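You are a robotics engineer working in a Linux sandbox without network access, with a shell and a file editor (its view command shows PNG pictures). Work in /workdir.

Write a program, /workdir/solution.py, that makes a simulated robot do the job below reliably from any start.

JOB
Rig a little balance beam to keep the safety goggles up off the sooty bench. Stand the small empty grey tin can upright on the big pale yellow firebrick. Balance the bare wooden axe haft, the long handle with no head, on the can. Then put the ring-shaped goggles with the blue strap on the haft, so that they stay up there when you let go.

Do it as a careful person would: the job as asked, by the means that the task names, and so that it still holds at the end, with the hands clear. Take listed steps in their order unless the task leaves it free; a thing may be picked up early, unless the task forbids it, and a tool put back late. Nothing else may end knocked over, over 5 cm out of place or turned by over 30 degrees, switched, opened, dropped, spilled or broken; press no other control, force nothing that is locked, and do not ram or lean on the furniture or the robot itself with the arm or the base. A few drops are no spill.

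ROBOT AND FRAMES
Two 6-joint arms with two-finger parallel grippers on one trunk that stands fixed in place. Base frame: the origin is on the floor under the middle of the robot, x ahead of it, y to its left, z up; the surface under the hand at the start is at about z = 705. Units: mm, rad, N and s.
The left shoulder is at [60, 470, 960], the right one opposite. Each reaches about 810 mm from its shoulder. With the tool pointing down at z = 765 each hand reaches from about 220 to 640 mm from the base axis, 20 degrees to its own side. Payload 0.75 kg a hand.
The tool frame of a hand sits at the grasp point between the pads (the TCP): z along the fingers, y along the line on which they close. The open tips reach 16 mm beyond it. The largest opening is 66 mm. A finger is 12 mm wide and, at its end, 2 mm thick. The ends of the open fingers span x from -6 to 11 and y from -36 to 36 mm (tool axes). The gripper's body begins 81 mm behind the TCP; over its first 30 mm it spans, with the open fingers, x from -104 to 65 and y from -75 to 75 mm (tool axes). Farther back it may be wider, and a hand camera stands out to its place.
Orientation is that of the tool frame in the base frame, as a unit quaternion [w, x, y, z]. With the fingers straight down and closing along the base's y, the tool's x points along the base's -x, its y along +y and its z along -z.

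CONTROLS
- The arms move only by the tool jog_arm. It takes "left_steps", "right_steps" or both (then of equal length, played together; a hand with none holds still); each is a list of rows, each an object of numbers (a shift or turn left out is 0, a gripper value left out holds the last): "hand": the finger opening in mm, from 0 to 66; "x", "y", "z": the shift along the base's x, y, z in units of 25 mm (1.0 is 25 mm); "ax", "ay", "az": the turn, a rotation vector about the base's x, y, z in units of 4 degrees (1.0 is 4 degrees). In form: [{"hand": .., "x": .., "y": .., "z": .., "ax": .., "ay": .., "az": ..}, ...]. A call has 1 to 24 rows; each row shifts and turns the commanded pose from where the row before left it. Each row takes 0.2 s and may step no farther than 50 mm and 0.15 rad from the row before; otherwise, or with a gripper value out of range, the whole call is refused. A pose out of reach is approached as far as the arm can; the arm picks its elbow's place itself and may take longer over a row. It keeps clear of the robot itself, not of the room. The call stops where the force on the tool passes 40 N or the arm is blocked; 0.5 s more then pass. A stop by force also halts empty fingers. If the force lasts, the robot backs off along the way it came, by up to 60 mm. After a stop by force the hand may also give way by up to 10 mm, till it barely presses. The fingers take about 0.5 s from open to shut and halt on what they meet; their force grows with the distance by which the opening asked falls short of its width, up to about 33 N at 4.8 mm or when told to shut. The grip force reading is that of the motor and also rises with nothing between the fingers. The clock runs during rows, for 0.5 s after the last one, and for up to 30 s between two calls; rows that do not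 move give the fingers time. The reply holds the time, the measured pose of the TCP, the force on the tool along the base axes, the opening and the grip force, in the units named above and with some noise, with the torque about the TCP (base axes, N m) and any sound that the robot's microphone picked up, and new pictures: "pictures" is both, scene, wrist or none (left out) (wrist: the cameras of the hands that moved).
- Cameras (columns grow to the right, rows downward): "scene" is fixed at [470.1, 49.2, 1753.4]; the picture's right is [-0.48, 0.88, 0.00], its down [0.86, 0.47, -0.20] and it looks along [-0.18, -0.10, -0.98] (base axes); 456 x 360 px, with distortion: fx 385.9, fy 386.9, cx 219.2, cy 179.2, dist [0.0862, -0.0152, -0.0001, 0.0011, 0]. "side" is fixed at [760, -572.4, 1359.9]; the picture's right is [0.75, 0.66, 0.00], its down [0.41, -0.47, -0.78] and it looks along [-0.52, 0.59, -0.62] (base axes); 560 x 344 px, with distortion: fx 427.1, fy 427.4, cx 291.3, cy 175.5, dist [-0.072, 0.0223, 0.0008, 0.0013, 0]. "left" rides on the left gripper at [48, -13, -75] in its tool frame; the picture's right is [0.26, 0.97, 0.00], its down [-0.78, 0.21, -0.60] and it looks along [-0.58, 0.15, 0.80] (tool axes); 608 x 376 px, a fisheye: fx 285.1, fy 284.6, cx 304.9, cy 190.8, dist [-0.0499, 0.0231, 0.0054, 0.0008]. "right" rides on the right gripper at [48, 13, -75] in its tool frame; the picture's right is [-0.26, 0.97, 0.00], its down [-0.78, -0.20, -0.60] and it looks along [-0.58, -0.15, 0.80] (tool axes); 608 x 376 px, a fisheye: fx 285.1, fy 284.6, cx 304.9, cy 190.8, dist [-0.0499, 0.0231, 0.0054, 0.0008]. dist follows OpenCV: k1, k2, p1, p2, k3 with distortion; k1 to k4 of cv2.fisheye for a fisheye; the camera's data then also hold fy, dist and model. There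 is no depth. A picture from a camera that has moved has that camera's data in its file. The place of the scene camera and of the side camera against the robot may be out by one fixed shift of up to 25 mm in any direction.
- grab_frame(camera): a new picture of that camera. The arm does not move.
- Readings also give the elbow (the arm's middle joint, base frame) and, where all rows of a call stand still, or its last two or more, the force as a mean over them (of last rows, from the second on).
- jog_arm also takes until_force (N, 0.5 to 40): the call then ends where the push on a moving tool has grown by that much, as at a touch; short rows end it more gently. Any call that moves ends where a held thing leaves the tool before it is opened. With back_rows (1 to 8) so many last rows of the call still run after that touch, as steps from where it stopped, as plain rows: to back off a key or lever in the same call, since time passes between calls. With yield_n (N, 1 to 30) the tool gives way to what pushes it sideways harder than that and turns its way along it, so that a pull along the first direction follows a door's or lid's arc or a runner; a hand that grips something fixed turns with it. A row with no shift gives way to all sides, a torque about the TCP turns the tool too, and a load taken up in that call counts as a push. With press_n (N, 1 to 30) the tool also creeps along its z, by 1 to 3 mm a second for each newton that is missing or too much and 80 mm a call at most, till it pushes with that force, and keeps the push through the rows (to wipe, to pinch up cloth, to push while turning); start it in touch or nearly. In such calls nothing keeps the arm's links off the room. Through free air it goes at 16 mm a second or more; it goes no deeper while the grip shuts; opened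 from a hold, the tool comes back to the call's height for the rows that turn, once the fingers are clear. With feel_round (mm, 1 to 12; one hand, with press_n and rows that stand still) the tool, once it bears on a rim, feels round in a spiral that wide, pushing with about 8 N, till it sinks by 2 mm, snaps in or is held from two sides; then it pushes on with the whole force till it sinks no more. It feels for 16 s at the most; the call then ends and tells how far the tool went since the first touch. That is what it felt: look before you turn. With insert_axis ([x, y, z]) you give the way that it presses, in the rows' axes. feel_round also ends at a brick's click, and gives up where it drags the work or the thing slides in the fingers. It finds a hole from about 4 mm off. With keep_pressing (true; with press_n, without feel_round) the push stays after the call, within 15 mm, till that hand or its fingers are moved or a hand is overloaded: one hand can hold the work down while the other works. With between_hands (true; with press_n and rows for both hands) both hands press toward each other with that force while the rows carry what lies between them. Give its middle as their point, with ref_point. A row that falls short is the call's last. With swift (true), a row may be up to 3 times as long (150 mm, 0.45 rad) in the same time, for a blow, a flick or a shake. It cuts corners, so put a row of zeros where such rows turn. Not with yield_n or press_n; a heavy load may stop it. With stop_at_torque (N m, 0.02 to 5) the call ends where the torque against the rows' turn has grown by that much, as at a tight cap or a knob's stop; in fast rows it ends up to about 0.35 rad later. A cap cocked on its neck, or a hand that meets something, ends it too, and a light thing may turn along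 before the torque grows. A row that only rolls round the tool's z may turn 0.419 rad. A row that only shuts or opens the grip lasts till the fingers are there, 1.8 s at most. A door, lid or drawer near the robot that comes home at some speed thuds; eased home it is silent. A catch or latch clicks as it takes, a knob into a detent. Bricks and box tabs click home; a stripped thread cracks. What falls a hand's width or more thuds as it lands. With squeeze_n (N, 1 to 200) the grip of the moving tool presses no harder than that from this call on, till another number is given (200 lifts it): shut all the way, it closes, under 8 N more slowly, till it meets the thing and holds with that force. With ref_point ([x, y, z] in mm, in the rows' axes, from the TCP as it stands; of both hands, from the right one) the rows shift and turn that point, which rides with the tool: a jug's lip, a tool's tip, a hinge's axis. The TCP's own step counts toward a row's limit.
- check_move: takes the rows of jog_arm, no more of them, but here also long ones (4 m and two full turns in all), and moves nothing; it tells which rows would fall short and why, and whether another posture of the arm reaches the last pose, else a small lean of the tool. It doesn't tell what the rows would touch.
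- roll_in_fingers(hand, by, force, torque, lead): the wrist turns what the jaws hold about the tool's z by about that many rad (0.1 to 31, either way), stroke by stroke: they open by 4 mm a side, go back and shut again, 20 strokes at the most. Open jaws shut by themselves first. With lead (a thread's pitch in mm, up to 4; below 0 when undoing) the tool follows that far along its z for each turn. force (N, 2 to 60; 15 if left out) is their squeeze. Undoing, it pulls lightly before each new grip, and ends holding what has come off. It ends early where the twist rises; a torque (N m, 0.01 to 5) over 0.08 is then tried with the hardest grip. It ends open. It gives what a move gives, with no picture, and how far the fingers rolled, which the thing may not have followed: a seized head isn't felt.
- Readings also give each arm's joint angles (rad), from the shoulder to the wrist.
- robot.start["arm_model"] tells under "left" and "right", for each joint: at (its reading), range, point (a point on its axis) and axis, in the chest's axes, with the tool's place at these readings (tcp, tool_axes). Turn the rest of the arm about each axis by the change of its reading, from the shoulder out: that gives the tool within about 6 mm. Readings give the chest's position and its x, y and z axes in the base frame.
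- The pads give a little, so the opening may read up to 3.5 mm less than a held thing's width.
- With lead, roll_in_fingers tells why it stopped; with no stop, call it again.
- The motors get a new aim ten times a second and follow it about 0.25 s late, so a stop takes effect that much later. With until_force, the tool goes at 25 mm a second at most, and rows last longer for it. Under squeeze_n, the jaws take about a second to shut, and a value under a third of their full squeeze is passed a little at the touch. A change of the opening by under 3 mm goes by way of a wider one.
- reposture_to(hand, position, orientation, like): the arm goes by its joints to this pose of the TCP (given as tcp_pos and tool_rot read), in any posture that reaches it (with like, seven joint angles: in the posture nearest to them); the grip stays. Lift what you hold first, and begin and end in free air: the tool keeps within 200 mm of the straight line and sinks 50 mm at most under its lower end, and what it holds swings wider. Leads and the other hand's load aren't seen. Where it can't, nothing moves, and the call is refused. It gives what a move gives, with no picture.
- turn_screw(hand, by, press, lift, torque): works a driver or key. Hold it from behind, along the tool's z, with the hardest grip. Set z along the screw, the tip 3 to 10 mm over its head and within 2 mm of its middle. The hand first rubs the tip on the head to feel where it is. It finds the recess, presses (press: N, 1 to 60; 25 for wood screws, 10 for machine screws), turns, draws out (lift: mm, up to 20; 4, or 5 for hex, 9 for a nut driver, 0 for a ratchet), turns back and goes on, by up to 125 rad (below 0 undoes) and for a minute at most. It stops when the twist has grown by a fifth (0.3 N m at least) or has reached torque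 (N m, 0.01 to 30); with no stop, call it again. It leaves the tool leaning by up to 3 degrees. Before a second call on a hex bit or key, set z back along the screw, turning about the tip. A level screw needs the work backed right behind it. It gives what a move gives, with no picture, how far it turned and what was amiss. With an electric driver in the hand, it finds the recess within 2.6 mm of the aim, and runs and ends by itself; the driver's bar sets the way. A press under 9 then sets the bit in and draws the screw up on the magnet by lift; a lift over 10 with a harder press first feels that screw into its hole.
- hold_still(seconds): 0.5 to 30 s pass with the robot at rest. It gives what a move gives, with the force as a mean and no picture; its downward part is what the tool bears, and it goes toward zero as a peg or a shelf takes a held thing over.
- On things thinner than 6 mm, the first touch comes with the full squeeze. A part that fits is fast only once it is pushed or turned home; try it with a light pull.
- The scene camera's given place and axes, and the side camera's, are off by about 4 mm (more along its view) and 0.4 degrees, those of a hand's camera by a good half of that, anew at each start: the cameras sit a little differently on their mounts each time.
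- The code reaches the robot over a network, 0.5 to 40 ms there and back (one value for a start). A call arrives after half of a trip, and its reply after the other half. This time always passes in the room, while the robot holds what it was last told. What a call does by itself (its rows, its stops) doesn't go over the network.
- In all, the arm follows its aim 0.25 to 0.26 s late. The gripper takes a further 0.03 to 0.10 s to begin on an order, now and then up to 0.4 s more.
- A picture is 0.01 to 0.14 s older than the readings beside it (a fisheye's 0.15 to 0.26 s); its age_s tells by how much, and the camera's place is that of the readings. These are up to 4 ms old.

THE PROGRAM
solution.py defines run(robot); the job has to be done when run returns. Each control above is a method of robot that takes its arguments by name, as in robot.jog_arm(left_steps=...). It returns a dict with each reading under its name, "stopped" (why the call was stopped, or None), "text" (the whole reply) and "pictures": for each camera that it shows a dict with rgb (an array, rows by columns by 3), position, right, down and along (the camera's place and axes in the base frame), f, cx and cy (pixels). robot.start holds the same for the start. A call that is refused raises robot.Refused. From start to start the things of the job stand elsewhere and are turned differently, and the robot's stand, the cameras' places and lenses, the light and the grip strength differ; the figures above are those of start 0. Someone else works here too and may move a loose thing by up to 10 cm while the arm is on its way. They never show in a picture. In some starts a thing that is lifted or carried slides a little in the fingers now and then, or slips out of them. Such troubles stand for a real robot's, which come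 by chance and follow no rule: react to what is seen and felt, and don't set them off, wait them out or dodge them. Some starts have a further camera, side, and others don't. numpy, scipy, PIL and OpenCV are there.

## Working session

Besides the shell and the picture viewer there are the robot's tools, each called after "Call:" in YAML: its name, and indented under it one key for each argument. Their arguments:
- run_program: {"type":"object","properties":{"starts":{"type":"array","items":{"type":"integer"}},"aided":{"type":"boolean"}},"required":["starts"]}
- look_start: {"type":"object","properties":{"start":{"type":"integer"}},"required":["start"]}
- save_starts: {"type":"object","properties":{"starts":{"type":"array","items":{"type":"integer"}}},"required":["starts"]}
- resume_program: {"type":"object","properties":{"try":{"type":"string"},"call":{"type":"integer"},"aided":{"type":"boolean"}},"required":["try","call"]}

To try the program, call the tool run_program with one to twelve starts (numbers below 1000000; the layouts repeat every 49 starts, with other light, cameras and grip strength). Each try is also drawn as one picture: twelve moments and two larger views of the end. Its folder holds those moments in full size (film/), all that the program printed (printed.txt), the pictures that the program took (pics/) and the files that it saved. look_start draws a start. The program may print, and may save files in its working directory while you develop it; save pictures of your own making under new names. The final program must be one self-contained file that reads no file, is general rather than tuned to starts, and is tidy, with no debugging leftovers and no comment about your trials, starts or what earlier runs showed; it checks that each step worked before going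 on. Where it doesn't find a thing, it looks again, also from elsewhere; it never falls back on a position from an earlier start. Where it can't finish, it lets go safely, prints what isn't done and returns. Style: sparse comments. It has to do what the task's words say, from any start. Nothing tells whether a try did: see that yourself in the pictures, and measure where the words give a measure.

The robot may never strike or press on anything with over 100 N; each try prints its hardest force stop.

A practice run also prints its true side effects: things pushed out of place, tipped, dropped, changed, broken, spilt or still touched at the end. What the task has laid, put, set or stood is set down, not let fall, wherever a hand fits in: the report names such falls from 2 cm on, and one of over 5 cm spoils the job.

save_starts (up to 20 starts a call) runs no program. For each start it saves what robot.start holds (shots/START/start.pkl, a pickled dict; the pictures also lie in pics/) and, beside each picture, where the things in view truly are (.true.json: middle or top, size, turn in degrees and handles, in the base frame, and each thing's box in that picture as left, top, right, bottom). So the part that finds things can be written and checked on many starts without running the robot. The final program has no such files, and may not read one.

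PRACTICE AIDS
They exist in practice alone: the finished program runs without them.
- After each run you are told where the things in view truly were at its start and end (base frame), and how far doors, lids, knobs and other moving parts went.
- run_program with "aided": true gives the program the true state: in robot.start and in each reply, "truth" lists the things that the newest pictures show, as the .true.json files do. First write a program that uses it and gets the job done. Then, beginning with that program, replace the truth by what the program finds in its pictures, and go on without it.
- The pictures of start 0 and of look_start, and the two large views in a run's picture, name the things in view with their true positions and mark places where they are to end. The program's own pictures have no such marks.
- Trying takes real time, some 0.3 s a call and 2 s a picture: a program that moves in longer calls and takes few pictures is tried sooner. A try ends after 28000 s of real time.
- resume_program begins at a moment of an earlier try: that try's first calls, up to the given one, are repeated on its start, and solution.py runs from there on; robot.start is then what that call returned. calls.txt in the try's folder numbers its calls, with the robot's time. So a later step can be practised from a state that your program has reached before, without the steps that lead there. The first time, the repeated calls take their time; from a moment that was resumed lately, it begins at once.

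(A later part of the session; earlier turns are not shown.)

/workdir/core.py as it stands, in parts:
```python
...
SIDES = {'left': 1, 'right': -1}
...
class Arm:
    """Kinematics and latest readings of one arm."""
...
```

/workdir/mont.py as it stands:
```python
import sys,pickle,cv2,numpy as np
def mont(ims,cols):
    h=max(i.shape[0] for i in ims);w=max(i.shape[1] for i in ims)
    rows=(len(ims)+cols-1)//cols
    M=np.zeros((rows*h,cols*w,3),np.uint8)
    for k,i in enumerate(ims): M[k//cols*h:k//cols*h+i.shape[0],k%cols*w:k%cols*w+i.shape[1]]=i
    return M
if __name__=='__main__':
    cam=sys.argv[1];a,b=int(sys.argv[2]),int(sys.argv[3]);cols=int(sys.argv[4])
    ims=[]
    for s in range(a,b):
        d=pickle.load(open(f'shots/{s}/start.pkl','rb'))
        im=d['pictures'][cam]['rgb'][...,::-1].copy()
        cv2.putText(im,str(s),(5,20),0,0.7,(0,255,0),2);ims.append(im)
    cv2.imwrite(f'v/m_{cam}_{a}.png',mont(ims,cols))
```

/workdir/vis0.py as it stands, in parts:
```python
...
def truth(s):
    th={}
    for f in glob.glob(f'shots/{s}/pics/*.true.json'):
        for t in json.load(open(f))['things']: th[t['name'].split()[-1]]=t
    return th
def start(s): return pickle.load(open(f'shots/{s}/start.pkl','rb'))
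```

```bash
cd /workdir; cat src/g_job.py dev.py solution_dev.py ov.py
```

```text
# ---------------------------------------------------------------- the job

SUPPORT = dict(zip(THINGS[1:], THINGS))


class Job(Rig):

    def look(self, *cameras):
        """Update from these cameras. Gives the things seen and the things missing."""
        seen, missing = set(), set()
        for name in self.world.base:
            if self.world.holder[name]:
                self.world.loosen(name, spread(0.7, 0.7))
            else:
                self.world.loosen(name, spread([0.3, 0.3, 0.05], [0.02, 0.02, 0.15]))
        for camera in cameras:
            here, gone = self.world.observe(self.picture(camera))
            seen, missing = seen | set(here), missing | set(gone)
        return seen, missing

    def find(self, name, cameras):
        self.world.lose(name)
        return any(self.world.search(self.picture(camera), name) for camera in cameras)

    def survey(self):
        for side in SIDES:
            self.park(side)
        pictures = [self.picture(camera) for camera in self.fixed_cameras]
        for name in THINGS:
            if not any(self.world.search(picture, name) for picture in pictures):
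                raise Trouble(f'the {name} is not found')
        self.look(*self.fixed_cameras, *SIDES)

    def plan(self, name):
        world = self.world
        planner = Planner(self, THINGS[THINGS.index(name):])
        _, choice, way = planner.best(name, world.pose(SUPPORT[name]), world.pose('can'))
        if way is None:
            raise Trouble(f'the {name} is out of reach')
        return choice, *way[1:]

    def pick_up(self, name, side, grip, spin):
        world = self.world

        def aim():
            return spun(world.pose(name), spin) @ grip.pose

        self.fingers(side, grip.opening)
        self.travel(side, backed(aim(), 100))
        for back in (45, 0, 0):
            if name not in self.look(side)[0]:
                return False
            self.move(side, backed(aim(), back), 10, within=1.5)
        self.fingers(side, 0)
        world.put(name, world.pose(name), spread(2, 2), side)
        self.look(side)
        self.move(side, world.hand(side).shifted(25 * UP), 8)
        world.loosen(name, spread(2, 3))
        return name in self.look(side, *self.fixed_cameras)[0]

    def set_down(self, name, side, choice, opening):
        world = self.world

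        def goal():
            return goal_on(name, world.pose(SUPPORT[name]), choice, world.pose('can'))

        def held():
            return world.pose(name).inv() @ world.hand(side)

        spin = Planner(self, []).way_to_put(name, side, held(), goal())[1]

        def aim(height):
            return spun(goal(), spin).shifted(height * UP) @ held()

        self.travel(side, aim(35))
        self.look(side, *self.fixed_cameras)
        for height in (12, 4):
            self.move(side, aim(height), within=1.5)
            self.look(side)
        self.move(side, aim(-0.5), 3, within=2)
        self.look(side)
        self.jog(side, [{'hand': float(width)} for width in np.linspace(self.arms[side].width + 3.5, opening, 5)] + [{}] * 2)
        world.put(name, spun(goal(), spin), spread([3, 3, 0.7], 3 if name == 'goggles' else [0.5, 0.5, 3]))
        self.look(side)
        self.move(side, backed(world.hand(side), 70), 10)
        self.look(side)

    def do(self, name):
        for _ in range(4):
            choice, side, grip, spin = self.plan(name)
            if self.pick_up(name, side, grip, spin):
                self.set_down(name, side, choice, grip.opening)
                self.park(side)
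                self.look(*self.fixed_cameras)
                return
            self.fingers(side, grip.opening)
            self.world.lose(name)
            self.move(side, backed(self.world.hand(side), 60), 15)
            self.park(side)
            if not self.find(name, self.fixed_cameras):
                raise Trouble(f'the {name} is not found')


def run(robot):
    job = Job(robot)
    try:
        job.survey()
        for name in THINGS[1:]:
            job.do(name)
    except Trouble as trouble:
        print('Not done:', trouble)
import pickle,time,os,cv2,numpy as np
class Logger:
    def __init__(s,robot):
        s._r=robot;s.start=robot.start;s.Refused=robot.Refused;s.log=[('start',{},robot.start)];s.truth={}
        s.see(robot.start)
    def see(s,o):
        for t in o.get('truth') or []: s.truth[t['name'].split()[-1].replace('fire','')]=t
    def __getattr__(s,n):
        f=getattr(s._r,n)
        def g(**k):
            o=f(**k);s.log.append((n,k,o));s.see(o);return o
        return g
    def note(s,*a): s.log.append(('note',a,{}))
    def save(s): pickle.dump(s.log,open('log.pkl','wb'))
class Replay:
    class Refused(Exception): pass
        s.log=[e for e in pickle.load(open(path,'rb')) if e[0]!='note'];s.start=s.log[0][2];s.i=0
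    def __getattr__(s,n):
        def g(**k):
            s.i+=1
            if s.i>=len(s.log) or s.log[s.i][0]!=n: raise SystemExit(f'replay diverged at {s.i}')
            return s.log[s.i][2]
        return g
def overlay(C,W,pic,scale=1):
    im=cv2.resize(np.uint8(pic.rgb[...,::-1]),None,fx=scale,fy=scale,interpolation=cv2.INTER_CUBIC)
    names=[n for n in C.THINGS if n in W.base]
    if names:
        uv,nn,col,D,blur,own=W.trace(pic,names,W.fronts(pic,names))
        for u,k in zip(uv,own): cv2.circle(im,tuple(np.int32(((u+.5)*scale-.5)*16)),12,{'brick':(0,0,255),'can':(0,255,0),'haft':(255,0,255),'goggles':(0,128,255)}[names[k]],-1,cv2.LINE_AA,4)
    return im
def instrument(C,robot,out='ov'):
    os.makedirs(out,exist_ok=True);np.set_printoptions(suppress=True,precision=1,linewidth=200)
    N=lambda:len(robot.log)-1
    fit=C.World.fit;last={}
    def fit2(W,pic,names):
        r=fit(W,pic,names);last.update(r);return r
    C.World.fit=fit2
    def errs(W):
        o=''
        for n in C.THINGS:
            if n in W.base and n in robot.truth:
                p=W.pose(n);t=robot.truth[n];c=p([0,0,{'brick':32,'can':60,'haft':11,'goggles':37.5}[n]])
                o+=f" {n[0]}{'*' if W.holder[n] else ''}{np.round(c-t['centre'],0).astype(int)}"+(f"t{np.degrees(p.tilt()):.0f}/{t['tilt']}" if n!='brick' else '')
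        return o
    obs=C.World.observe
    def obs2(W,pic,*a,**k):
        last.clear();r=obs(W,pic,*a,**k)
        print(f'{N():3d}   {pic.name:5s}',' '.join(f'{n[0]}{v[0]}:{v[1]:.2f}' for n,v in last.items()),'MISSING '+str(r[1]) if r[1] else '',errs(W))
        im=overlay(C,W,pic);cv2.putText(im,f'{N()} {pic.name}',(5,20),0,0.6,(0,255,255),2);cv2.imwrite(f'{out}/{N():03d}_{pic.name}.jpg',im)
        return r
    C.World.observe=obs2
    sea=C.World.search
    def sea2(W,pic,name,*a,**k):
        r=sea(W,pic,name,*a,**k);print(f'{N():3d}   search {name} in {pic.name}:',r,errs(W) if r else '');return r
    C.World.search=sea2
    fol=C.Rig.follow
    def fol2(R,side,poses,*a,**k):
        try: fol(R,side,poses,*a,**k)
        finally:
            t=R.world.hand(side).twist_to(poses[-1]);A=R.arms[side]
            print(f'{N():3d} {side[0]} n{len(poses)} to {np.round(poses[-1].p).astype(int)} miss {t[:3]} {np.degrees(t[3:])} F{np.round(A.force).astype(int)} w{A.width} play{np.round(1000*A.play).astype(int)}')
    C.Rig.follow=fol2
    for m in [m for m in vars(C.Job) if m in('plan','pick_up','set_down','survey','do','find','recover','check')]+['fingers']:
        def wrap(f,m):
            def g(J,*a,**k):
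                print(f'{N():3d} == {m}',*[x for x in a if isinstance(x,(str,int,float))]);r=f(J,*a,**k)
                if m=='plan': print('      ',*[(f'lean {np.degrees(np.arccos(-x.pose.R[2,2])):.0f} at {x.pose.p} op {x.opening}' if isinstance(x,C.Grip) else x) for x in r])
                if m=='fingers': print('       width',J.arms[a[0]].width)
                return r
            return g
        setattr(C.Job,m,wrap(getattr(C.Job,m),m))
import sys; sys.path.insert(0,'/workdir')
import traceback
import core, dev
def run(robot):
    sys.stdout=open('out.txt','w')
    robot=dev.Logger(robot);dev.instrument(core,robot)
    try:
        core.run(robot)
        for _ in range(2):
            robot.grab_frame(camera='scene');print('truth',[(n,t['centre'],t['tilt'],t['yaw']) for n,t in robot.truth.items() if n in core.THINGS[1:]])
            robot.hold_still(seconds=10)
    except Exception: print(traceback.format_exc())
    finally:
        robot.save();sys.stdout.close();sys.stdout=sys.__stdout__;print(''.join(l for l in open('out.txt') if l.startswith(('Not','Done','Trace','Trouble')))[-400:])
import sys,glob,cv2
from mont import mont
d=sorted(glob.glob(f'runs/*{sys.argv[1]}'))[-1];fs=sorted(glob.glob(d+'/ov/*.jpg'))
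a,b=int(sys.argv[2]),int(sys.argv[3]);cams=sys.argv[4].split(',') if len(sys.argv)>4 else None
fs=[f for f in fs if a<=int(f.split('/')[-1][:3])<=b and (not cams or f.split('_')[-1][:-4] in cams)]
print(d,len(fs));cv2.imwrite('v/a.png',mont([cv2.imread(f) for f in fs[:12]],3 if len(fs)>4 else 2))
```

View /workdir/start0/pics/000_side.png

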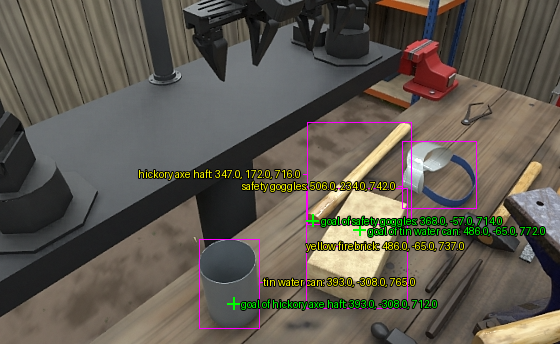

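```bash
cd /workdir; cat t10.py; cat t9.py; ls runs | tail -20; cat runs/$(ls runs | grep start13 | tail -1)/out.txt | cut -c1-190 | head -120
```

```text
import sys,time
from core import *
from vis0 import truth,start
key={'brick':'firebrick','can':'can','haft':'haft','goggles':'goggles'}
class R: pass
def rig_for(s):
    r=R();r.start=dict(start(s),pictures={});rig=Rig(r);T=truth(s)
    for n in THINGS:
        t=T[key[n]];rig.world.put(n,level([*t['centre'][:2],BENCH],t['yaw']*DEG),spread(1,1))
    return rig
if __name__=='__main__':
  for s in range(int(sys.argv[1]),int(sys.argv[2])):
    rig=rig_for(s);t0=time.time();P=Planner(rig.arms);poses=rig.obstacles();o=f'{s:2d}'
    for n in THINGS[1:]:
        pl=P.best(n,poses)
        if n=='haft':
            a=P.aside(poses);alt=P.best(n,dict(poses,goggles=a.choice))
            if alt.cost+min(a.cost,5)/2+1.5<pl.cost: o+=f'|ASIDE {pl.cost:.0f}>{alt.cost:.0f}+{a.cost:.0f} {a.choice.p[:2].astype(int)}';poses['goggles']=a.choice;pl=alt
        g=goal_on(n,poses,pl.choice);k=pl.pick;grip=k.grip;lean=np.degrees(np.arccos(-grip.pose.R[2,2]))
        put,sp=P.put(n,k.side,grip.pose,g);A=rig.arms[k.side]
        o+=f'|{n[0]} {k.side[0]} {pl.choice if n=="can" else np.degrees(pl.choice):3.0f} l{lean:2.0f} o{grip.opening} cr{P.crowding(n,k,poses):.0f} rm {A.room(spun(poses[n],k.spin)@grip.pose):3.0f} {A.room(spun(g,sp)@grip.pose):3.0f}'
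        poses[n]=g
    print(o,f'{time.time()-t0:.0f}s',flush=True)
import sys,time,pickle,json,glob
from core import *
from vis0 import truth,start
np.set_printoptions(suppress=True,linewidth=200)
key={'brick':'firebrick','can':'can','haft':'haft','goggles':'goggles'}
for s in range(int(sys.argv[1]),int(sys.argv[2])):
    st=start(s);T=truth(s);arms={k:Arm(k,st) for k in SIDES};W=World(arms);t0=time.time()
    P={c:Picture(c,d,arms.get(c)) for c,d in st['pictures'].items()}
    o=f'{s:2d} '
    for n in THINGS:
        if not W.search(P['scene'],n): o+=f'[no {n}] ';W.search(P['side'],n)
    for c in['scene','side','left','right']:
        seen,miss=W.observe(P[c]);S=W.state();r=W.fit(P[c],[n for n in THINGS if n in W.base]);W.restore(S)
        o+=c[:2]+':'+','.join(f'{v[1]*10:.0f}' if v[0]>=25 else '-' for v in r.values())+(' MISS'+str(miss) if miss else '')+' '
    for n in THINGS:
        if n in W.base:
            p=W.pose(n);t=T[key[n]];dy=np.degrees(wrap((p.yaw()-t['yaw']*DEG)*(1 if n=='goggles' else 2)))/(1 if n=='goggles' else 2)
            o+=f"|{p.p[0]-t['centre'][0]:5.1f}{p.p[1]-t['centre'][1]:5.1f}"+(f"{dy:5.1f}" if n!='can' else '')
    print(o,f'{time.time()-t0:.1f}s',flush=True)
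004_start1
005_start14
006_start0
006_start12
006_start7
007_start24
007_start27
008_start13
009_start13
010_start0
010_start1
010_start14
010_start4
010_start7
010_start9
  0 == survey
  1 l n15 to [ 300  480 1080] miss [ 0.4 -1.2 -5.2] [1.3 0.1 0.2] F[-10  -2  -7] w65.9 play[ 7 18  8  8  6  8]
  2 r n14 to [ 300 -480 1080] miss [ 0.8  0.4 -5.8] [-1.1  0.2 -0.1] F[ 2  1 -9] w65.5 play[ 7 18  8  8  6  8]
  4   search brick in scene: True  b[-1 -3  0]
  4   search can in scene: True  b[ 0 -3  0] c[ 1 -4  0]t0/0
  4   search haft in scene: True  b[  2 -22   0] c[  4 -22   0]t0/0 h[  2 -23   0]t0/5
  4   search goggles in scene: True  b[  2 -22   0] c[  4 -22   0]t0/0 h[  2 -23   0]t0/5 g[  2 -22   0]t0/1
  5   scene b131:1.00 c63:0.94 h177:0.98 g209:0.73   b[  2 -20   0] c[  4 -20   0]t0/0 h[  2 -22   0]t0/5 g[  2 -22   0]t0/1
  6   side  b137:1.00 c85:0.96 h149:0.94 g164:0.92   b[  1 -13   0] c[  2 -14   0]t0/0 h[  1 -14   0]t0/5 g[  1 -14   0]t0/1
  7   left  b71:0.97 c0:0.00 h229:1.00 g46:0.96   b[ 3 -3  0] c[ 4 -3  0]t0/0 h[ 3 -3  0]t0/5 g[ 4 -3  0]t0/1
  8   right b63:0.94 c77:0.90 h34:0.60 g4:0.75   b[ 3 -2  0] c[ 4 -2  0]t0/0 h[ 3 -2  0]t0/5 g[ 4 -2  0]t0/1
  8 == do can
  8 == plan can
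       27.5 right lean 25 at [  0. -44. 107.] op 44 1.8325957145940461
  8 == pick_up can right 1.8325957145940461
  8 == fingers right 44
       width 44.0
 10 r n15 to [ 389 -209  903] miss [ 3.3 -0.8  9.3] [ 1.  -1.3  0.4] F[-12 -15  -1] w44.0 play[ 7 18  8  8  6  8]
 11   right b0:0.00 c141:0.90 h0:0.00 g0:0.00   b[1 0 0] c[ 2 -1  0]t0/0 h[ 2 -1  0]t0/5 g[ 2 -1  0]t0/1
 12 r n6 to [ 390 -230  853] miss [-3.   3.1 -0.8] [0.5 0.3 0. ] F[2 4 6] w44.0 play[ 7 18  8  8  6  8]
 13 r n1 to [ 390 -230  853] miss [ 3.9 -3.5  2.2] [-0.3 -0.2  0.1] F[6 6 3] w44.0 play[ 3 18  6  3  4  4]
 14 r n1 to [ 390 -230  853] miss [ 0.1 -0.9 -0.1] [-0.1 -0.1 -0.3] F[-4 -3 -8] w44.0 play[ 3 18  6  4  4  2]
 15   right b0:0.00 c137:0.87 h0:0.00 g0:0.00   b[1 0 0] c[ 2 -1  0]t0/0 h[ 2 -1  0]t0/5 g[ 2 -1  0]t0/1
 16 r n6 to [ 391 -248  812] miss [-0.2  0.3 -0. ] [ 0.2  0.1 -0.3] F[3 3 5] w44.0 play[ 3 18  6  4  4  2]
 17   right b0:0.00 c119:0.94 h0:0.00 g0:0.00   b[1 0 0] c[1 0 0]t0/0 h[ 1 -1  0]t0/5 g[ 2 -1  0]t0/1
 18 r n1 to [ 391 -249  812] miss [0.2 0.7 1.7] [ 0.  -0.1  0.4] F[10  9 -7] w44.0 play[ 4 20  6  4  4  4]
 19 r n1 to [ 391 -249  812] miss [ 0.4 -0.8 -0.6] [-0.2 -0.  -0.3] F[13 10 -8] w44.0 play[ 4 19  6  5  5  2]
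 19 == fingers right 0
       width 3.8
 21   right b0:0.00 c77:0.92 h0:0.00 g0:0.00   b[ 1 -1  0] c*[1 0 0]t1/1 h[ 2 -1  0]t0/5 g[ 2 -1  0]t0/1
 22 r n5 to [ 390 -248  839] miss [1.6 0.  2.7] [ 0.2 -0.5  0.2] F[ -1  -2 -11] w3.8 play[ 4 22  5  3  4  2]
 23   right b0:0.00 c76:0.95 h0:0.00 g0:0.00   b[ 1 -1  0] c*[ 1 -1  1]t1/1 h[ 2 -1  0]t0/5 g[ 2 -1  0]t0/1
 24   scene b131:1.00 c16:1.00 h177:0.98 g209:0.74   b[ 1 -1  0] c*[1 0 1]t1/1 h[ 2 -1  0]t0/5 g[ 2 -2  0]t0/1
 25   side  b133:1.00 c55:0.95 h147:0.95 g164:0.92   b[ 1 -1  0] c*[ 1 -1  0]t1/1 h[ 2 -1  0]t0/5 g[ 2 -1  0]t0/1
 25 == set_down can right 27.5 44
 27 r n43 to [486  -3 911] miss [-1.2  1.7 12.7] [ 1.3 -3.2 -0. ] F[-20 -24  -4] w3.8 play[ 4 22  5  3  4  2]
 28   right b50:1.00 c75:0.68 h0:0.00 g0:0.00   b[ 1 -1  0] c*[ 0 -2  1]t4/4 h[ 1 -1  0]t0/5 g[ 2 -1  0]t0/1
 29   scene b44:0.99 c14:1.00 h154:1.00 g208:0.75   b[ 1 -1  0] c*[ 0 -2  1]t4/4 h[ 1 -1  0]t0/5 g[ 2 -2  0]t0/1
 30   side  b89:0.99 c24:1.00 h49:0.80 g90:0.90   b[ 1 -1  0] c*[ 0 -2  1]t4/4 h[ 1 -1  0]t0/5 g[ 2 -2  0]t0/1
 31 r n4 to [486  -3 889] miss [ 1.2 -2.3  0.3] [-0.1  0.5  0.1] F[21 26 -2] w3.8 play[ 4 22  5  3  4  2]
 32 r n1 to [486  -3 889] miss [-1.3  0.4 -2.5] [-0.1 -0.1 -0. ] F[ 2  4 -8] w3.8 play[ 2 22  2  2  2  2]
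 33 r n1 to [486  -3 889] miss [-1.   0.  -0.2] [-0.3 -0.1  0.2] F[20 24 -1] w3.8 play[ 3 22  3  5  2  2]
 34   right b51:1.00 c77:0.64 h0:0.00 g0:0.00   b[ 1 -1  0] c*[ 1 -1  1]t0/1 h[ 1 -1  0]t0/5 g[ 2 -2  0]t0/1
 35 r n2 to [487  -3 882] miss [-0.1  1.5  2.3] [ 0.3 -0.1 -0.2] F[6 7 6] w3.8 play[ 4 22  2  5  2  2]
 36 r n1 to [487  -3 882] miss [1.4 0.3 0.8] [ 0.4 -0.1 -0.2] F[-13 -18  -3] w3.8 play[ 3 22  3  5  2  3]
 37 r n1 to [487  -3 882] miss [-0.4  0.3 -0.3] [-0.2 -0.3  0.2] F[-5 -5 -2] w3.8 play[ 2 22  2  2  3  4]
 38   right b51:1.00 c76:0.64 h0:0.00 g0:0.00   b[ 1 -1  0] c*[ 0 -1  1]t1/1 h[ 1 -1  0]t0/5 g[ 2 -2  0]t0/1
 39 r n2 to [487  -3 877] miss [-1.6 -0.5 -2.8] [-0.2  0.3  0.1] F[1 0 5] w3.8 play[ 2 22  5  2  3  4]
 40 r n1 to [487  -3 877] miss [-1.2 -0.7 -1.5] [-0.3  0.7 -0. ] F[ 0 -3  6] w3.8 play[2 2 2 2 2 2]
 41 r n1 to [487  -3 877] miss [ 0.7  0.4 -1.6] [-0.1 -0.3 -0.2] F[-15 -17   1] w3.8 play[2 4 3 2 2 2]
 42   right b52:1.00 c76:0.62 h0:0.00 g0:0.00   b[ 1 -1  0] c*[ 0 -1  1]t0/0 h[ 1 -1  0]t0/5 g[ 2 -2  0]t0/1
 44   right b53:1.00 c121:0.62 h0:0.00 g0:0.00   b[-1 -1  0] c[ 1 -2  0]t1/0 h[ 0 -1  0]t0/5 g[ 0 -1  0]t0/1
 45 r n10 to [461 -17 939] miss [ 0.4  1.2 22.6] [ 1.7 -1.4  0.1] F[13 15 -3] w44.1 play[2 4 3 2 2 2]
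 46   right b74:0.99 c151:0.70 h0:0.00 g57:0.96   b[-1 -1 -1] c[ 0 -1  1]t1/0 h[ 0 -1  0]t0/5 g[ 1 -2  0]t0/1
 47 r n19 to [ 300 -480 1080] miss [ -2.   -2.4 -21.5] [-0.9  1.   0.2] F[ 2  1 -8] w44.1 play[2 4 3 2 2 2]
 48   scene b130:1.00 c59:0.93 h177:0.98 g206:0.75   b[-1 -1 -1] c[ 0 -2  1]t0/0 h[ 0 -1  0]t0/5 g[ 1 -2  0]t0/1
 49   side  b103:0.99 c79:0.95 h142:0.94 g154:0.91   b[ 0 -1 -1] c[ 0 -2  1]t0/0 h[ 0 -1  0]t0/5 g[ 1 -2  0]t0/1
 49 == do haft
 49 == plan haft
       2.2252947962927703 left lean 15 at [ 0.  0. 21.] op 56 3.141592653589793
 49 == pick_up haft left 3.141592653589793
 49 == fingers left 56
       width 55.9
 51 l n15 to [325 201 823] miss [ 8.4 -2.4  7.1] [-0.3 -0.9 -0.2] F[-8  8  4] w55.9 play[ 7 18  8  8  6  8]
 52   left  b84:0.89 c48:0.95 h114:1.00 g117:0.86   b[ 1 -2 -1] c[ 2 -3  1]t0/0 h[ 2 -2  0]t0/5 g[ 3 -3  0]t0/1
 53 l n7 to [329 186 770] miss [ 1.4  0.6 -0.1] [0.2 0.1 0. ] F[-8  8  6] w55.9 play[ 7 18  8  8  6  8]
 54 l n1 to [329 186 770] miss [-2.9 -2.9  0.1] [-0.1  0.3 -0.3] F[-9  6  4] w55.9 play[ 3 18  9  5  8  8]
 55 l n1 to [329 186 770] miss [ 0.9  0.8 -0.4] [-0.2 -0.6 -0.2] F[-10   9   3] w55.9 play[ 2 18  6  8  2  2]
 56   left  b86:0.86 c31:0.98 h111:0.99 g83:0.86   b[ 1 -3 -1] c[ 2 -3  1]t0/0 h[ 3 -2  0]t1/5 g[ 3 -3  0]t0/1
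 57 l n6 to [332 174 726] miss [ 1.7 -1.6 -0. ] [ 0.  -0.4  0.2] F[-8  6  7] w55.9 play[ 2 18  6  8  2  2]
 58 l n1 to [332 174 726] miss [-0.7 -1.4  0.7] [-0.5  0.3  0.3] F[-7  8  7] w55.9 play[ 2 18  5  2  2  2]
 59 l n1 to [332 174 726] miss [-0.4  0.   0.5] [-0.1  0.2  0.1] F[ 3 -2 -2] w55.9 play[ 2 18  5  7  2  6]
 60   left  b85:0.93 c10:1.00 h118:0.86 g55:0.80   b[ 1 -3 -1] c[ 2 -3  1]t0/0 h[ 3 -2  0]t1/5 g[ 4 -4  0]t0/1
 61 l n1 to [332 174 726] miss [-0.5  0.1  0.1] [ 0.2 -0.1  0.1] F[-5  2 -7] w55.9 play[ 2 18  5  2  2  2]
 61 == fingers left 0
       width 28.5
 63   left  b60:0.95 c9:1.00 h81:0.87 g59:0.82   b[ 1 -3 -1] c[ 2 -3  1]t0/0 h*[ 3 -2  0]t1/5 g[ 4 -4  0]t0/1
 64 l n5 to [334 174 752] miss [0.3 0.  1.4] [-0.2 -0.3  0.3] F[  8  -9 -14] w28.5 play[ 2 21  8  2  2  3]
 65   left  b61:0.91 c19:0.98 h89:0.87 g93:0.77   b[ 1 -3 -1] c[ 3 -3  1]t1/0 h*[ 3 -2  0]t1/5 g[ 4 -4  0]t0/1
 66   scene b129:1.00 c59:0.92 h78:0.96 g208:0.73   b[ 2 -3 -1] c[ 2 -3  1]t0/0 h*[ 3 -2  0]t1/5 g[ 4 -4  0]t0/1
 67   side  b103:0.99 c81:0.96 h81:0.89 g152:0.91   b[ 2 -3 -1] c[ 2 -3  1]t1/0 h*[ 3 -2  0]t1/5 g[ 4 -4  0]t0/1
 67 == set_down haft left 2.2252947962927703 56
 69 l n27 to [464  32 946] miss [-4.2  3.2 13.9] [-1.3 -0.3 -0.2] F[-20  23  -8] w28.5 play[ 2 21  8  2  2  3]
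 70   left  b70:0.97 c96:0.98 h72:0.90 g44:0.89   b[ 2 -3 -1] c[ 3 -4  1]t0/0 h*[ 2 -1  1]t1/5 g[ 4 -4  0]t0/1
 71   scene b35:1.00 c0:0.00 h58:0.93 g173:0.72   b[ 2 -3 -1] c[ 3 -4  1]t0/0 h*[ 2 -2  1]t1/5 g[ 4 -4  0]t0/1
 72   side  b86:0.99 c43:0.87 h113:0.87 g106:0.87   b[ 2 -3 -1] c[ 3 -4  1]t0/0 h*[ 2 -1  1]t1/5 g[ 4 -4  0]t0/1
 73 l n3 to [465  31 923] miss [ 1.4 -0.   2.3] [-0.7 -0.   0.1] F[ 24 -24   0] w28.5 play[ 4 23  9  6  5  5]
 74 l n1 to [465  31 923] miss [-0.6 -0.6 -0.5] [0.4 0.1 0. ] F[ 23 -24   0] w28.5 play[ 3 20  3  3  2  3]
 75   left  b73:0.98 c92:0.98 h73:0.87 g44:0.98   b[ 2 -3 -1] c[ 3 -3  1]t0/0 h*[ 1 -1  2]t0/5 g[ 4 -3  0]t0/1
 76 l n2 to [465  31 915] miss [ 0.6  0.2 -4.4] [ 0.2  0.1 -0.2] F[ 2 -4  4] w28.5 play[ 3 23  4  3  4  2]
 77 l n1 to [465  31 915] miss [-0.8 -1.6  0.6] [-0.4  0.2 -0.1] F[ 3 -4  4] w28.5 play[ 3 24  2  2  3  3]
 78 l n1 to [465  31 915] miss [ 1.8 -0.2  3.4] [-0.4 -0.4  0. ] F[-15  16  -4] w28.5 play[ 3 22  3  2  2  4]
 79 l n1 to [465  31 915] miss [-0.6  1.3 -0.3] [ 0.3 -0.1 -0. ] F[ 14 -16  -4] w28.5 play[ 3 24  2  2  3  4]
 80 l n1 to [465  31 915] miss [-0.8  1.1 -0.8] [0.1 0.3 0.2] F[ 14 -13  -5] w28.5 play[ 3 25  5  2  2  4]
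 81 l n1 to [465  31 915] miss [ 1.4 -1.2 -1. ] [-0.4 -0.4  0. ] F[ 4 -4 -6] w28.5 play[ 3 25  7  2  2  4]
 82   left  b77:0.99 c89:1.00 h77:0.80 g47:0.96   b[ 2 -3 -1] c[ 3 -3  1]t0/0 h*[ 2 -2  1]t1/5 g[ 4 -3  0]t0/1
 83 l n3 to [465  31 910] miss [-0.8  0.1  0.6] [ 0.8  0.2 -0.1] F[ 5 -6  7] w28.5 play[2 2 2 2 2 2]
 84   left  b75:1.00 c91:0.99 h72:0.85 g42:0.98   b[ 2 -4 -1] c[ 3 -4  1]t0/0 h*[ 2 -1  1]t1/4 g[ 4 -3  0]t0/1
 86   left  b73:1.00 c106:0.96 h117:0.88 g42:0.95   b[ 2 -3  0] c[ 3 -4  1]t0/0 h[ 1 -1  2]t1/5 g[ 4 -3  0]t0/1
 87 l n10 to [455  47 977] miss [ 0.   1.  24.6] [-2.  -1.7  0.2] F[-2  1 -9] w55.9 play[2 2 2 2 2 2]
 88   left  b92:0.96 c151:0.95 h114:0.93 g63:1.00   b[ 2 -4  0] c[ 3 -4  1]t0/0 h[ 1 -1  2]t1/5 g[ 4 -3  0]t0/1
 89 l n18 to [ 300  480 1080] miss [ -2.2   0.1 -24.3] [-0.4  1.6  0.2] F[ 2 -2 -9] w55.9 play[2 2 2 2 2 2]
 90   scene b96:1.00 c39:0.97 h208:0.86 g208:0.74   b[ 2 -3  0] c[ 3 -3  1]t0/0 h[ 1 -2  2]t1/5 g[ 4 -3  0]t0/1
 91   side  b86:0.99 c60:0.89 h201:0.95 g153:0.92   b[ 2 -3  0] c[ 3 -3  1]t0/0 h[ 1 -1  2]t1/5 g[ 4 -3  0]t0/1
 91 == do goggles
 91 == plan goggles
       1.5707963267948966 left lean 20 at [  0. -59.  60.] op 66 0
 91 == pick_up goggles left 0
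 91 == fingers left 66
       width 66.1
 93 l n17 to [444 259 858] miss [ 4.7 -0.6 -0.9] [ 1.  -0.9 -0.2] F[-8  3  2] w66.1 play[2 2 2 2 2 2]
 94   left  b128:0.96 c132:0.92 h129:0.55 g162:0.89   b[ 3 -4  0] c[ 3 -4  1]t0/0 h[ 2 -2  2]t1/5 g[ 5 -3  0]t0/1
 95 l n8 to [444 240 807] miss [ 0.6 -1.   1. ] [ 0.  -0.3  0.1] F[-11   6   3] w66.1 play[2 2 2 2 2 2]
 96 l n1 to [444 240 807] miss [0.1 0.  0.6] [-0.4  0.1  0.1] F[-9  4  2] w66.1 play[2 2 2 2 2 2]
 97   left  b135:0.96 c136:0.99 h6:0.00 g182:0.87   b[ 3 -4  0] c[ 3 -3  1]t0/0 h[ 2 -2  2]t1/5 g[ 5 -3  0]t0/1
 98 l n6 to [444 225 764] miss [-0.2 -0.7 -1. ] [0.2 0.1 0.1] F[-11   6   4] w66.1 play[3 4 4 2 2 2]
 99   left  b135:0.90 c102:0.99 h0:0.00 g181:0.84   b[ 3 -4  0] c[ 3 -4  1]t0/0 h[ 2 -2  2]t1/5 g[ 5 -3  0]t0/1
100 l n1 to [444 225 764] miss [-0.1  0.5 -0.1] [0.2 0.1 0.2] F[-13   6   4] w66.1 play[3 4 4 5 3 6]
100 == fingers left 0
       width 43.0
```

```bash
cd /workdir; cat > /tmp/a.py <<'E'
import sys;sys.path.insert(0,'/workdir')
from core import *
from vis0 import truth,start
np.set_printoptions(suppress=True,precision=3,linewidth=200)
st=start(0)
for s in SIDES:
    A=Arm(s,st);print(s,A.limits.T,A.zero,A.q,A.upper,A.fore,A.hand,A.shoulder);print(A.axes);print(A.pivots)
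print(truth(0))
E
python /tmp/a.py; cat vis0.py | head -30; cat summ.py; sed -n 120,200p runs/$(ls runs | grep start13 | tail -1)/out.txt | cut -c1-190
```

```text
left [[-3.054 -1.815  0.035 -3.054 -1.833 -3.054]
 [ 3.054  1.222  3.107  3.054  2.199  3.054]] [1.071 0.396 1.067 0.001 1.693 1.069] [1.07  0.397 1.066 0.002 1.693 1.068] 305.8792100910195 300.00223925594287 199.72255756513917 [ 60.094 470.088 960.1  ]
[[ 0.     0.    -1.   ]
 [ 0.878  0.48   0.   ]
 [ 0.878  0.48   0.   ]
 [-0.477  0.872 -0.107]
 [ 0.878  0.479 -0.001]
 [ 0.008 -0.013  1.   ]]
[[  60.094  470.088  912.   ]
 [  60.094  470.088  960.1  ]
 [ 141.964  320.272 1213.9  ]
 [ 237.329  145.753 1235.4  ]
 [ 285.012   58.543 1246.1  ]
 [ 284.112   59.843 1141.4  ]]
right [[-3.054 -1.815  0.035 -3.054 -1.833 -3.054]
 [ 3.054  1.222  3.107  3.054  2.199  3.054]] [ 0.872  0.1    1.38  -0.     1.672  0.87 ] [0.872 0.099 1.383 0.    1.671 0.871] 305.8260458478524 300.0321375646469 199.71234313431188 [  59.906 -469.912  960.1  ]
[[ 0.     0.     1.   ]
 [-0.766  0.643  0.   ]
 [-0.766  0.643  0.   ]
 [ 0.641  0.762  0.09 ]
 [-0.766  0.643 -0.   ]
 [-0.007 -0.009 -1.   ]]
[[  59.906 -469.912  912.1  ]
 [  59.906 -469.912  960.1  ]
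 [ 117.32  -401.523 1252.6  ]
 [ 245.55  -249.049 1270.6  ]
 [ 309.565 -172.762 1279.6  ]
 [ 308.865 -173.762 1174.9  ]]
{'can': {'name': 'tin water can', 'centre': [393.0, -308.0, 765.0], 'size': [90.0, 90.0, 120.0], 'yaw': -74.0, 'tilt': 0, 'foot_top_z': [705.0, 825.0], 'box': [29, 52, 122, 133]}, 'firebrick': {'name': 'yellow firebrick', 'centre': [486.0, -65.0, 737.0], 'size': [230.0, 114.0, 64.0], 'yaw': -76.0, 'tilt': 0, 'foot_top_z': [705.0, 769.0], 'box': [182, 123, 270, 206]}, 'haft': {'name': 'hickory axe haft', 'centre': [347.0, 172.0, 716.0], 'size': [460.0, 35.0, 23.0], 'yaw': 95.0, 'tilt': 5, 'foot_top_z': [703.0, 729.0], 'box': [212, 82, 484, 161]}, 'goggles': {'name': 'safety goggles', 'centre': [506.0, 234.0, 742.0], 'size': [164.0, 159.0, 76.0], 'yaw': -88.0, 'tilt': 1, 'foot_top_z': [704.0, 781.0], 'box': [317, 169, 400, 246]}}
import numpy as np, cv2, pickle, json, glob
from scipy.optimize import least_squares
from kin import *
class Cam:
    def __init__(s,pic):
        s.rgb=pic['rgb'];s.p=np.array(pic['position'],float)
        s.R=Rot.from_matrix(np.array([pic['right'],pic['down'],pic['along']],float).T).as_matrix()
        s.f=np.array([pic['f'],pic['fy']]);s.c=np.array([pic['cx'],pic['cy']]);s.k=np.array(pic['dist']);s.fish=pic['model']=='fisheye'
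        s.h,s.w=s.rgb.shape[:2]
    def local(s,P):
        r=np.hypot(P[...,0],P[...,1])+1e-9;k=s.k
        if s.fish:
            t=np.minimum(np.arctan2(r,P[...,2]),1.6);u=t*t
            return P[...,:2]*(t*(1+u*(k[0]+u*(k[1]+u*(k[2]+u*k[3]))))/r)[...,None]*s.f+s.c
        z=np.maximum(P[...,2],r/1.5);x=P[...,0]/z;y=P[...,1]/z;u=x*x+y*y;g=1+u*(k[0]+u*(k[1]+u*k[4]))
        return np.stack([x*g+2*k[2]*x*y+k[3]*(u+2*x*x),y*g+k[2]*(u+2*y*y)+2*k[3]*x*y],-1)*s.f+s.c
    def proj(s,X): return s.local((X-s.p)@s.R)
    def ortho(s,z,x0=200,x1=720,y0=-620,y1=660,res=2.):
        xs=np.arange(x0,x1,res);ys=np.arange(y0,y1,res)
        G=np.stack([*np.meshgrid(xs,ys,indexing='ij'),np.full((len(xs),len(ys)),z)],-1)
        uv=s.proj(G).astype(np.float32)
        return cv2.remap(s.rgb,uv[...,0],uv[...,1],cv2.INTER_LINEAR)
def truth(s):
    th={}
    for f in glob.glob(f'shots/{s}/pics/*.true.json'):
        for t in json.load(open(f))['things']: th[t['name'].split()[-1]]=t
    return th
def start(s): return pickle.load(open(f'shots/{s}/start.pkl','rb'))
import json,glob,pickle,os,sys
N=['tin water can','yellow firebrick','hickory axe haft','safety goggles']
oth={}
for s in sorted(int(x) for x in os.listdir('shots')):
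    th={}
    for f in glob.glob(f'shots/{s}/pics/*.true.json'):
        for t in json.load(open(f))['things']: th[t['name']]=t
    d=pickle.load(open(f'shots/{s}/start.pkl','rb'))
    o=f"{s:2d} {'S' if 'side' in d['pictures'] else '-'} "
    for n in N:
        t=th.get(n)
        o+= ' | '+(f"{t['centre'][0]:4.0f} {t['centre'][1]:4.0f} y{t['yaw']:4.0f} {t['size'][0]:.0f} z{t['foot_top_z'][0]:.0f}" if t and 'size' in t else str(t))
    print(o)
    for n,t in th.items():
        if n not in N: oth.setdefault(n,[]).append((s,t))
for n,v in oth.items(): print(n,len(v),v[0])
       width 43.0
102   left  b113:0.95 c104:0.95 h0:0.00 g143:0.89   b[ 3 -4  0] c[ 3 -4  1]t0/0 h[ 2 -2  2]t1/5 g*[ 6 -3 -1]t0/1
103 l n5 to [445 224 790] miss [ 4.1 -1.6 13.2] [-0.6 -1.3  0.1] F[  1   0 -10] w43.0 play[ 3 19  4  6  4  8]
104   left  b71:0.91 c110:0.97 h0:0.00 g145:0.85   b[ 3 -4  0] c[ 3 -4  1]t0/0 h[ 2 -2  2]t1/5 g*[ 5 -2  0]t1/1
105   scene b98:1.00 c39:0.97 h208:0.86 g94:0.50   b[ 3 -3  0] c[ 3 -4  1]t0/0 h[ 2 -2  2]t1/5 g*[ 5 -2  0]t1/1
106   side  b86:0.99 c59:0.90 h201:0.94 g125:0.93   b[ 3 -3  0] c[ 3 -4  1]t0/0 h[ 2 -2  2]t1/5 g*[ 5 -3  0]t1/1
106 == set_down goggles left 1.5707963267948966 66
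108 l n36 to [424  86 988] miss [-7.6  3.4  4.9] [ 0.4 -1.   0.4] F[ 25 -19   4] w43.0 play[ 3 19  4  6  4  8]
109   left  b8:0.94 c0:0.00 h119:0.54 g149:0.79   b[ 3 -4  0] c[ 3 -4  1]t0/0 h[ 2 -2  2]t1/5 g*[ 4 -3  1]t8/8
110   scene b53:1.00 c21:0.97 h116:0.81 g111:0.26 MISSING ['goggles']  b[ 3 -4  0] c[ 3 -4  1]t0/0 h[ 2 -2  2]t1/5 g*[ 4 -3  1]t8/8
111   side  b78:1.00 c44:0.95 h133:0.90 g202:0.88   b[ 3 -4  0] c[ 3 -4  1]t0/0 h[ 2 -2  2]t1/5 g*[ 4 -3  1]t8/8
112 l n5 to [424  86 965] miss [-0.3 -1.3 -1.4] [-0.2  0.1  0.1] F[ 22 -16   3] w43.0 play[ 3 19  4  6  4  8]
113 l n1 to [424  86 965] miss [1.4 0.2 1.3] [ 0.2 -0.4 -0.3] F[10 -8  5] w43.0 play[ 3 19  2  3  2  2]
114 l n1 to [424  86 965] miss [ 0.6 -0.6  1.8] [-0.1 -0.1  0. ] F[-11   8  -4] w43.0 play[ 3 20  6  3  4  2]
115 l n1 to [424  86 965] miss [ 1.6 -0.3  0.4] [-0.1 -0.   0.3] F[-17  14  -6] w43.0 play[ 3 21  9  3  4  4]
116 l n1 to [424  86 965] miss [-0.4  0.4 -2.3] [ 0.3 -0.1 -0.1] F[-19  14  -6] w43.0 play[ 3 22  6  2  2  3]
117 l n1 to [424  86 965] miss [-0.8 -0.3 -0.7] [0.1 0.2 0. ] F[-1  1  2] w43.0 play[ 3 23  6  2  2  2]
118   left  b8:1.00 c0:0.00 h124:0.54 g146:0.80   b[ 3 -4  0] c[ 3 -4  1]t0/0 h[ 2 -2  2]t1/5 g*[ 4 -3  0]t8/8
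119 l n2 to [424  86 957] miss [ 0.9 -0.1 -1.1] [ 0.  -0.2  0.2] F[ 4 -2  5] w43.0 play[ 3 23  7  3  5  2]
120   left  b8:0.95 c0:0.00 h126:0.55 g149:0.82   b[ 3 -4  0] c[ 3 -4  1]t0/0 h[ 2 -2  2]t1/5 g*[ 4 -3  0]t8/8
121 l n3 to [424  86 952] miss [-0.3 -0.7  0. ] [ 0.4 -0.4 -0.6] F[ 15 -11  12] w43.0 play[ 2 25  3  2  2  3]
122   left  b9:0.91 c0:0.00 h127:0.53 g143:0.87   b[ 3 -4  0] c[ 3 -4  1]t0/0 h[ 2 -3  2]t1/3 g*[ 5 -3  1]t8/8
124   left  b10:0.90 c0:0.00 h129:0.23 g161:0.86 MISSING ['haft']  b[ 3 -4  0] c[ 3 -3  1]t0/0 h[ 1 -3  2]t1/5 g[ 4 -3  1]t8/8
125 l n10 to [ 439  108 1018] miss [ 0.5  1.3 -2.7] [-0.2  0.5  0.3] F[-21  15 -10] w65.9 play[ 2 25  3  2  2  3]
126   left  b18:0.94 c47:0.97 h186:0.84 g152:0.88   b[ 3 -4  0] c[ 4 -2  1]t0/0 h[ 1 -3  2]t1/5 g[ 3 -4  1]t8/8
128 l n26 to [ 300  480 1080] miss [ -0.5  -0.2 -15.7] [-1.8 -0.2  0.5] F[ 6 -1 -1] w65.9 play[ 2 25  3  2  2  3]
129   scene b59:1.00 c31:1.00 h175:0.90 g187:0.57   b[ 3 -4  0] c[ 4 -2  1]t0/0 h[ 2 -3  2]t1/5 g[ 4 -3  1]t8/8
130   side  b78:1.00 c47:0.97 h152:0.91 g238:0.87   b[ 3 -4  0] c[ 4 -3  1]t0/0 h[ 2 -2  2]t1/5 g[ 4 -3  0]t8/8
```

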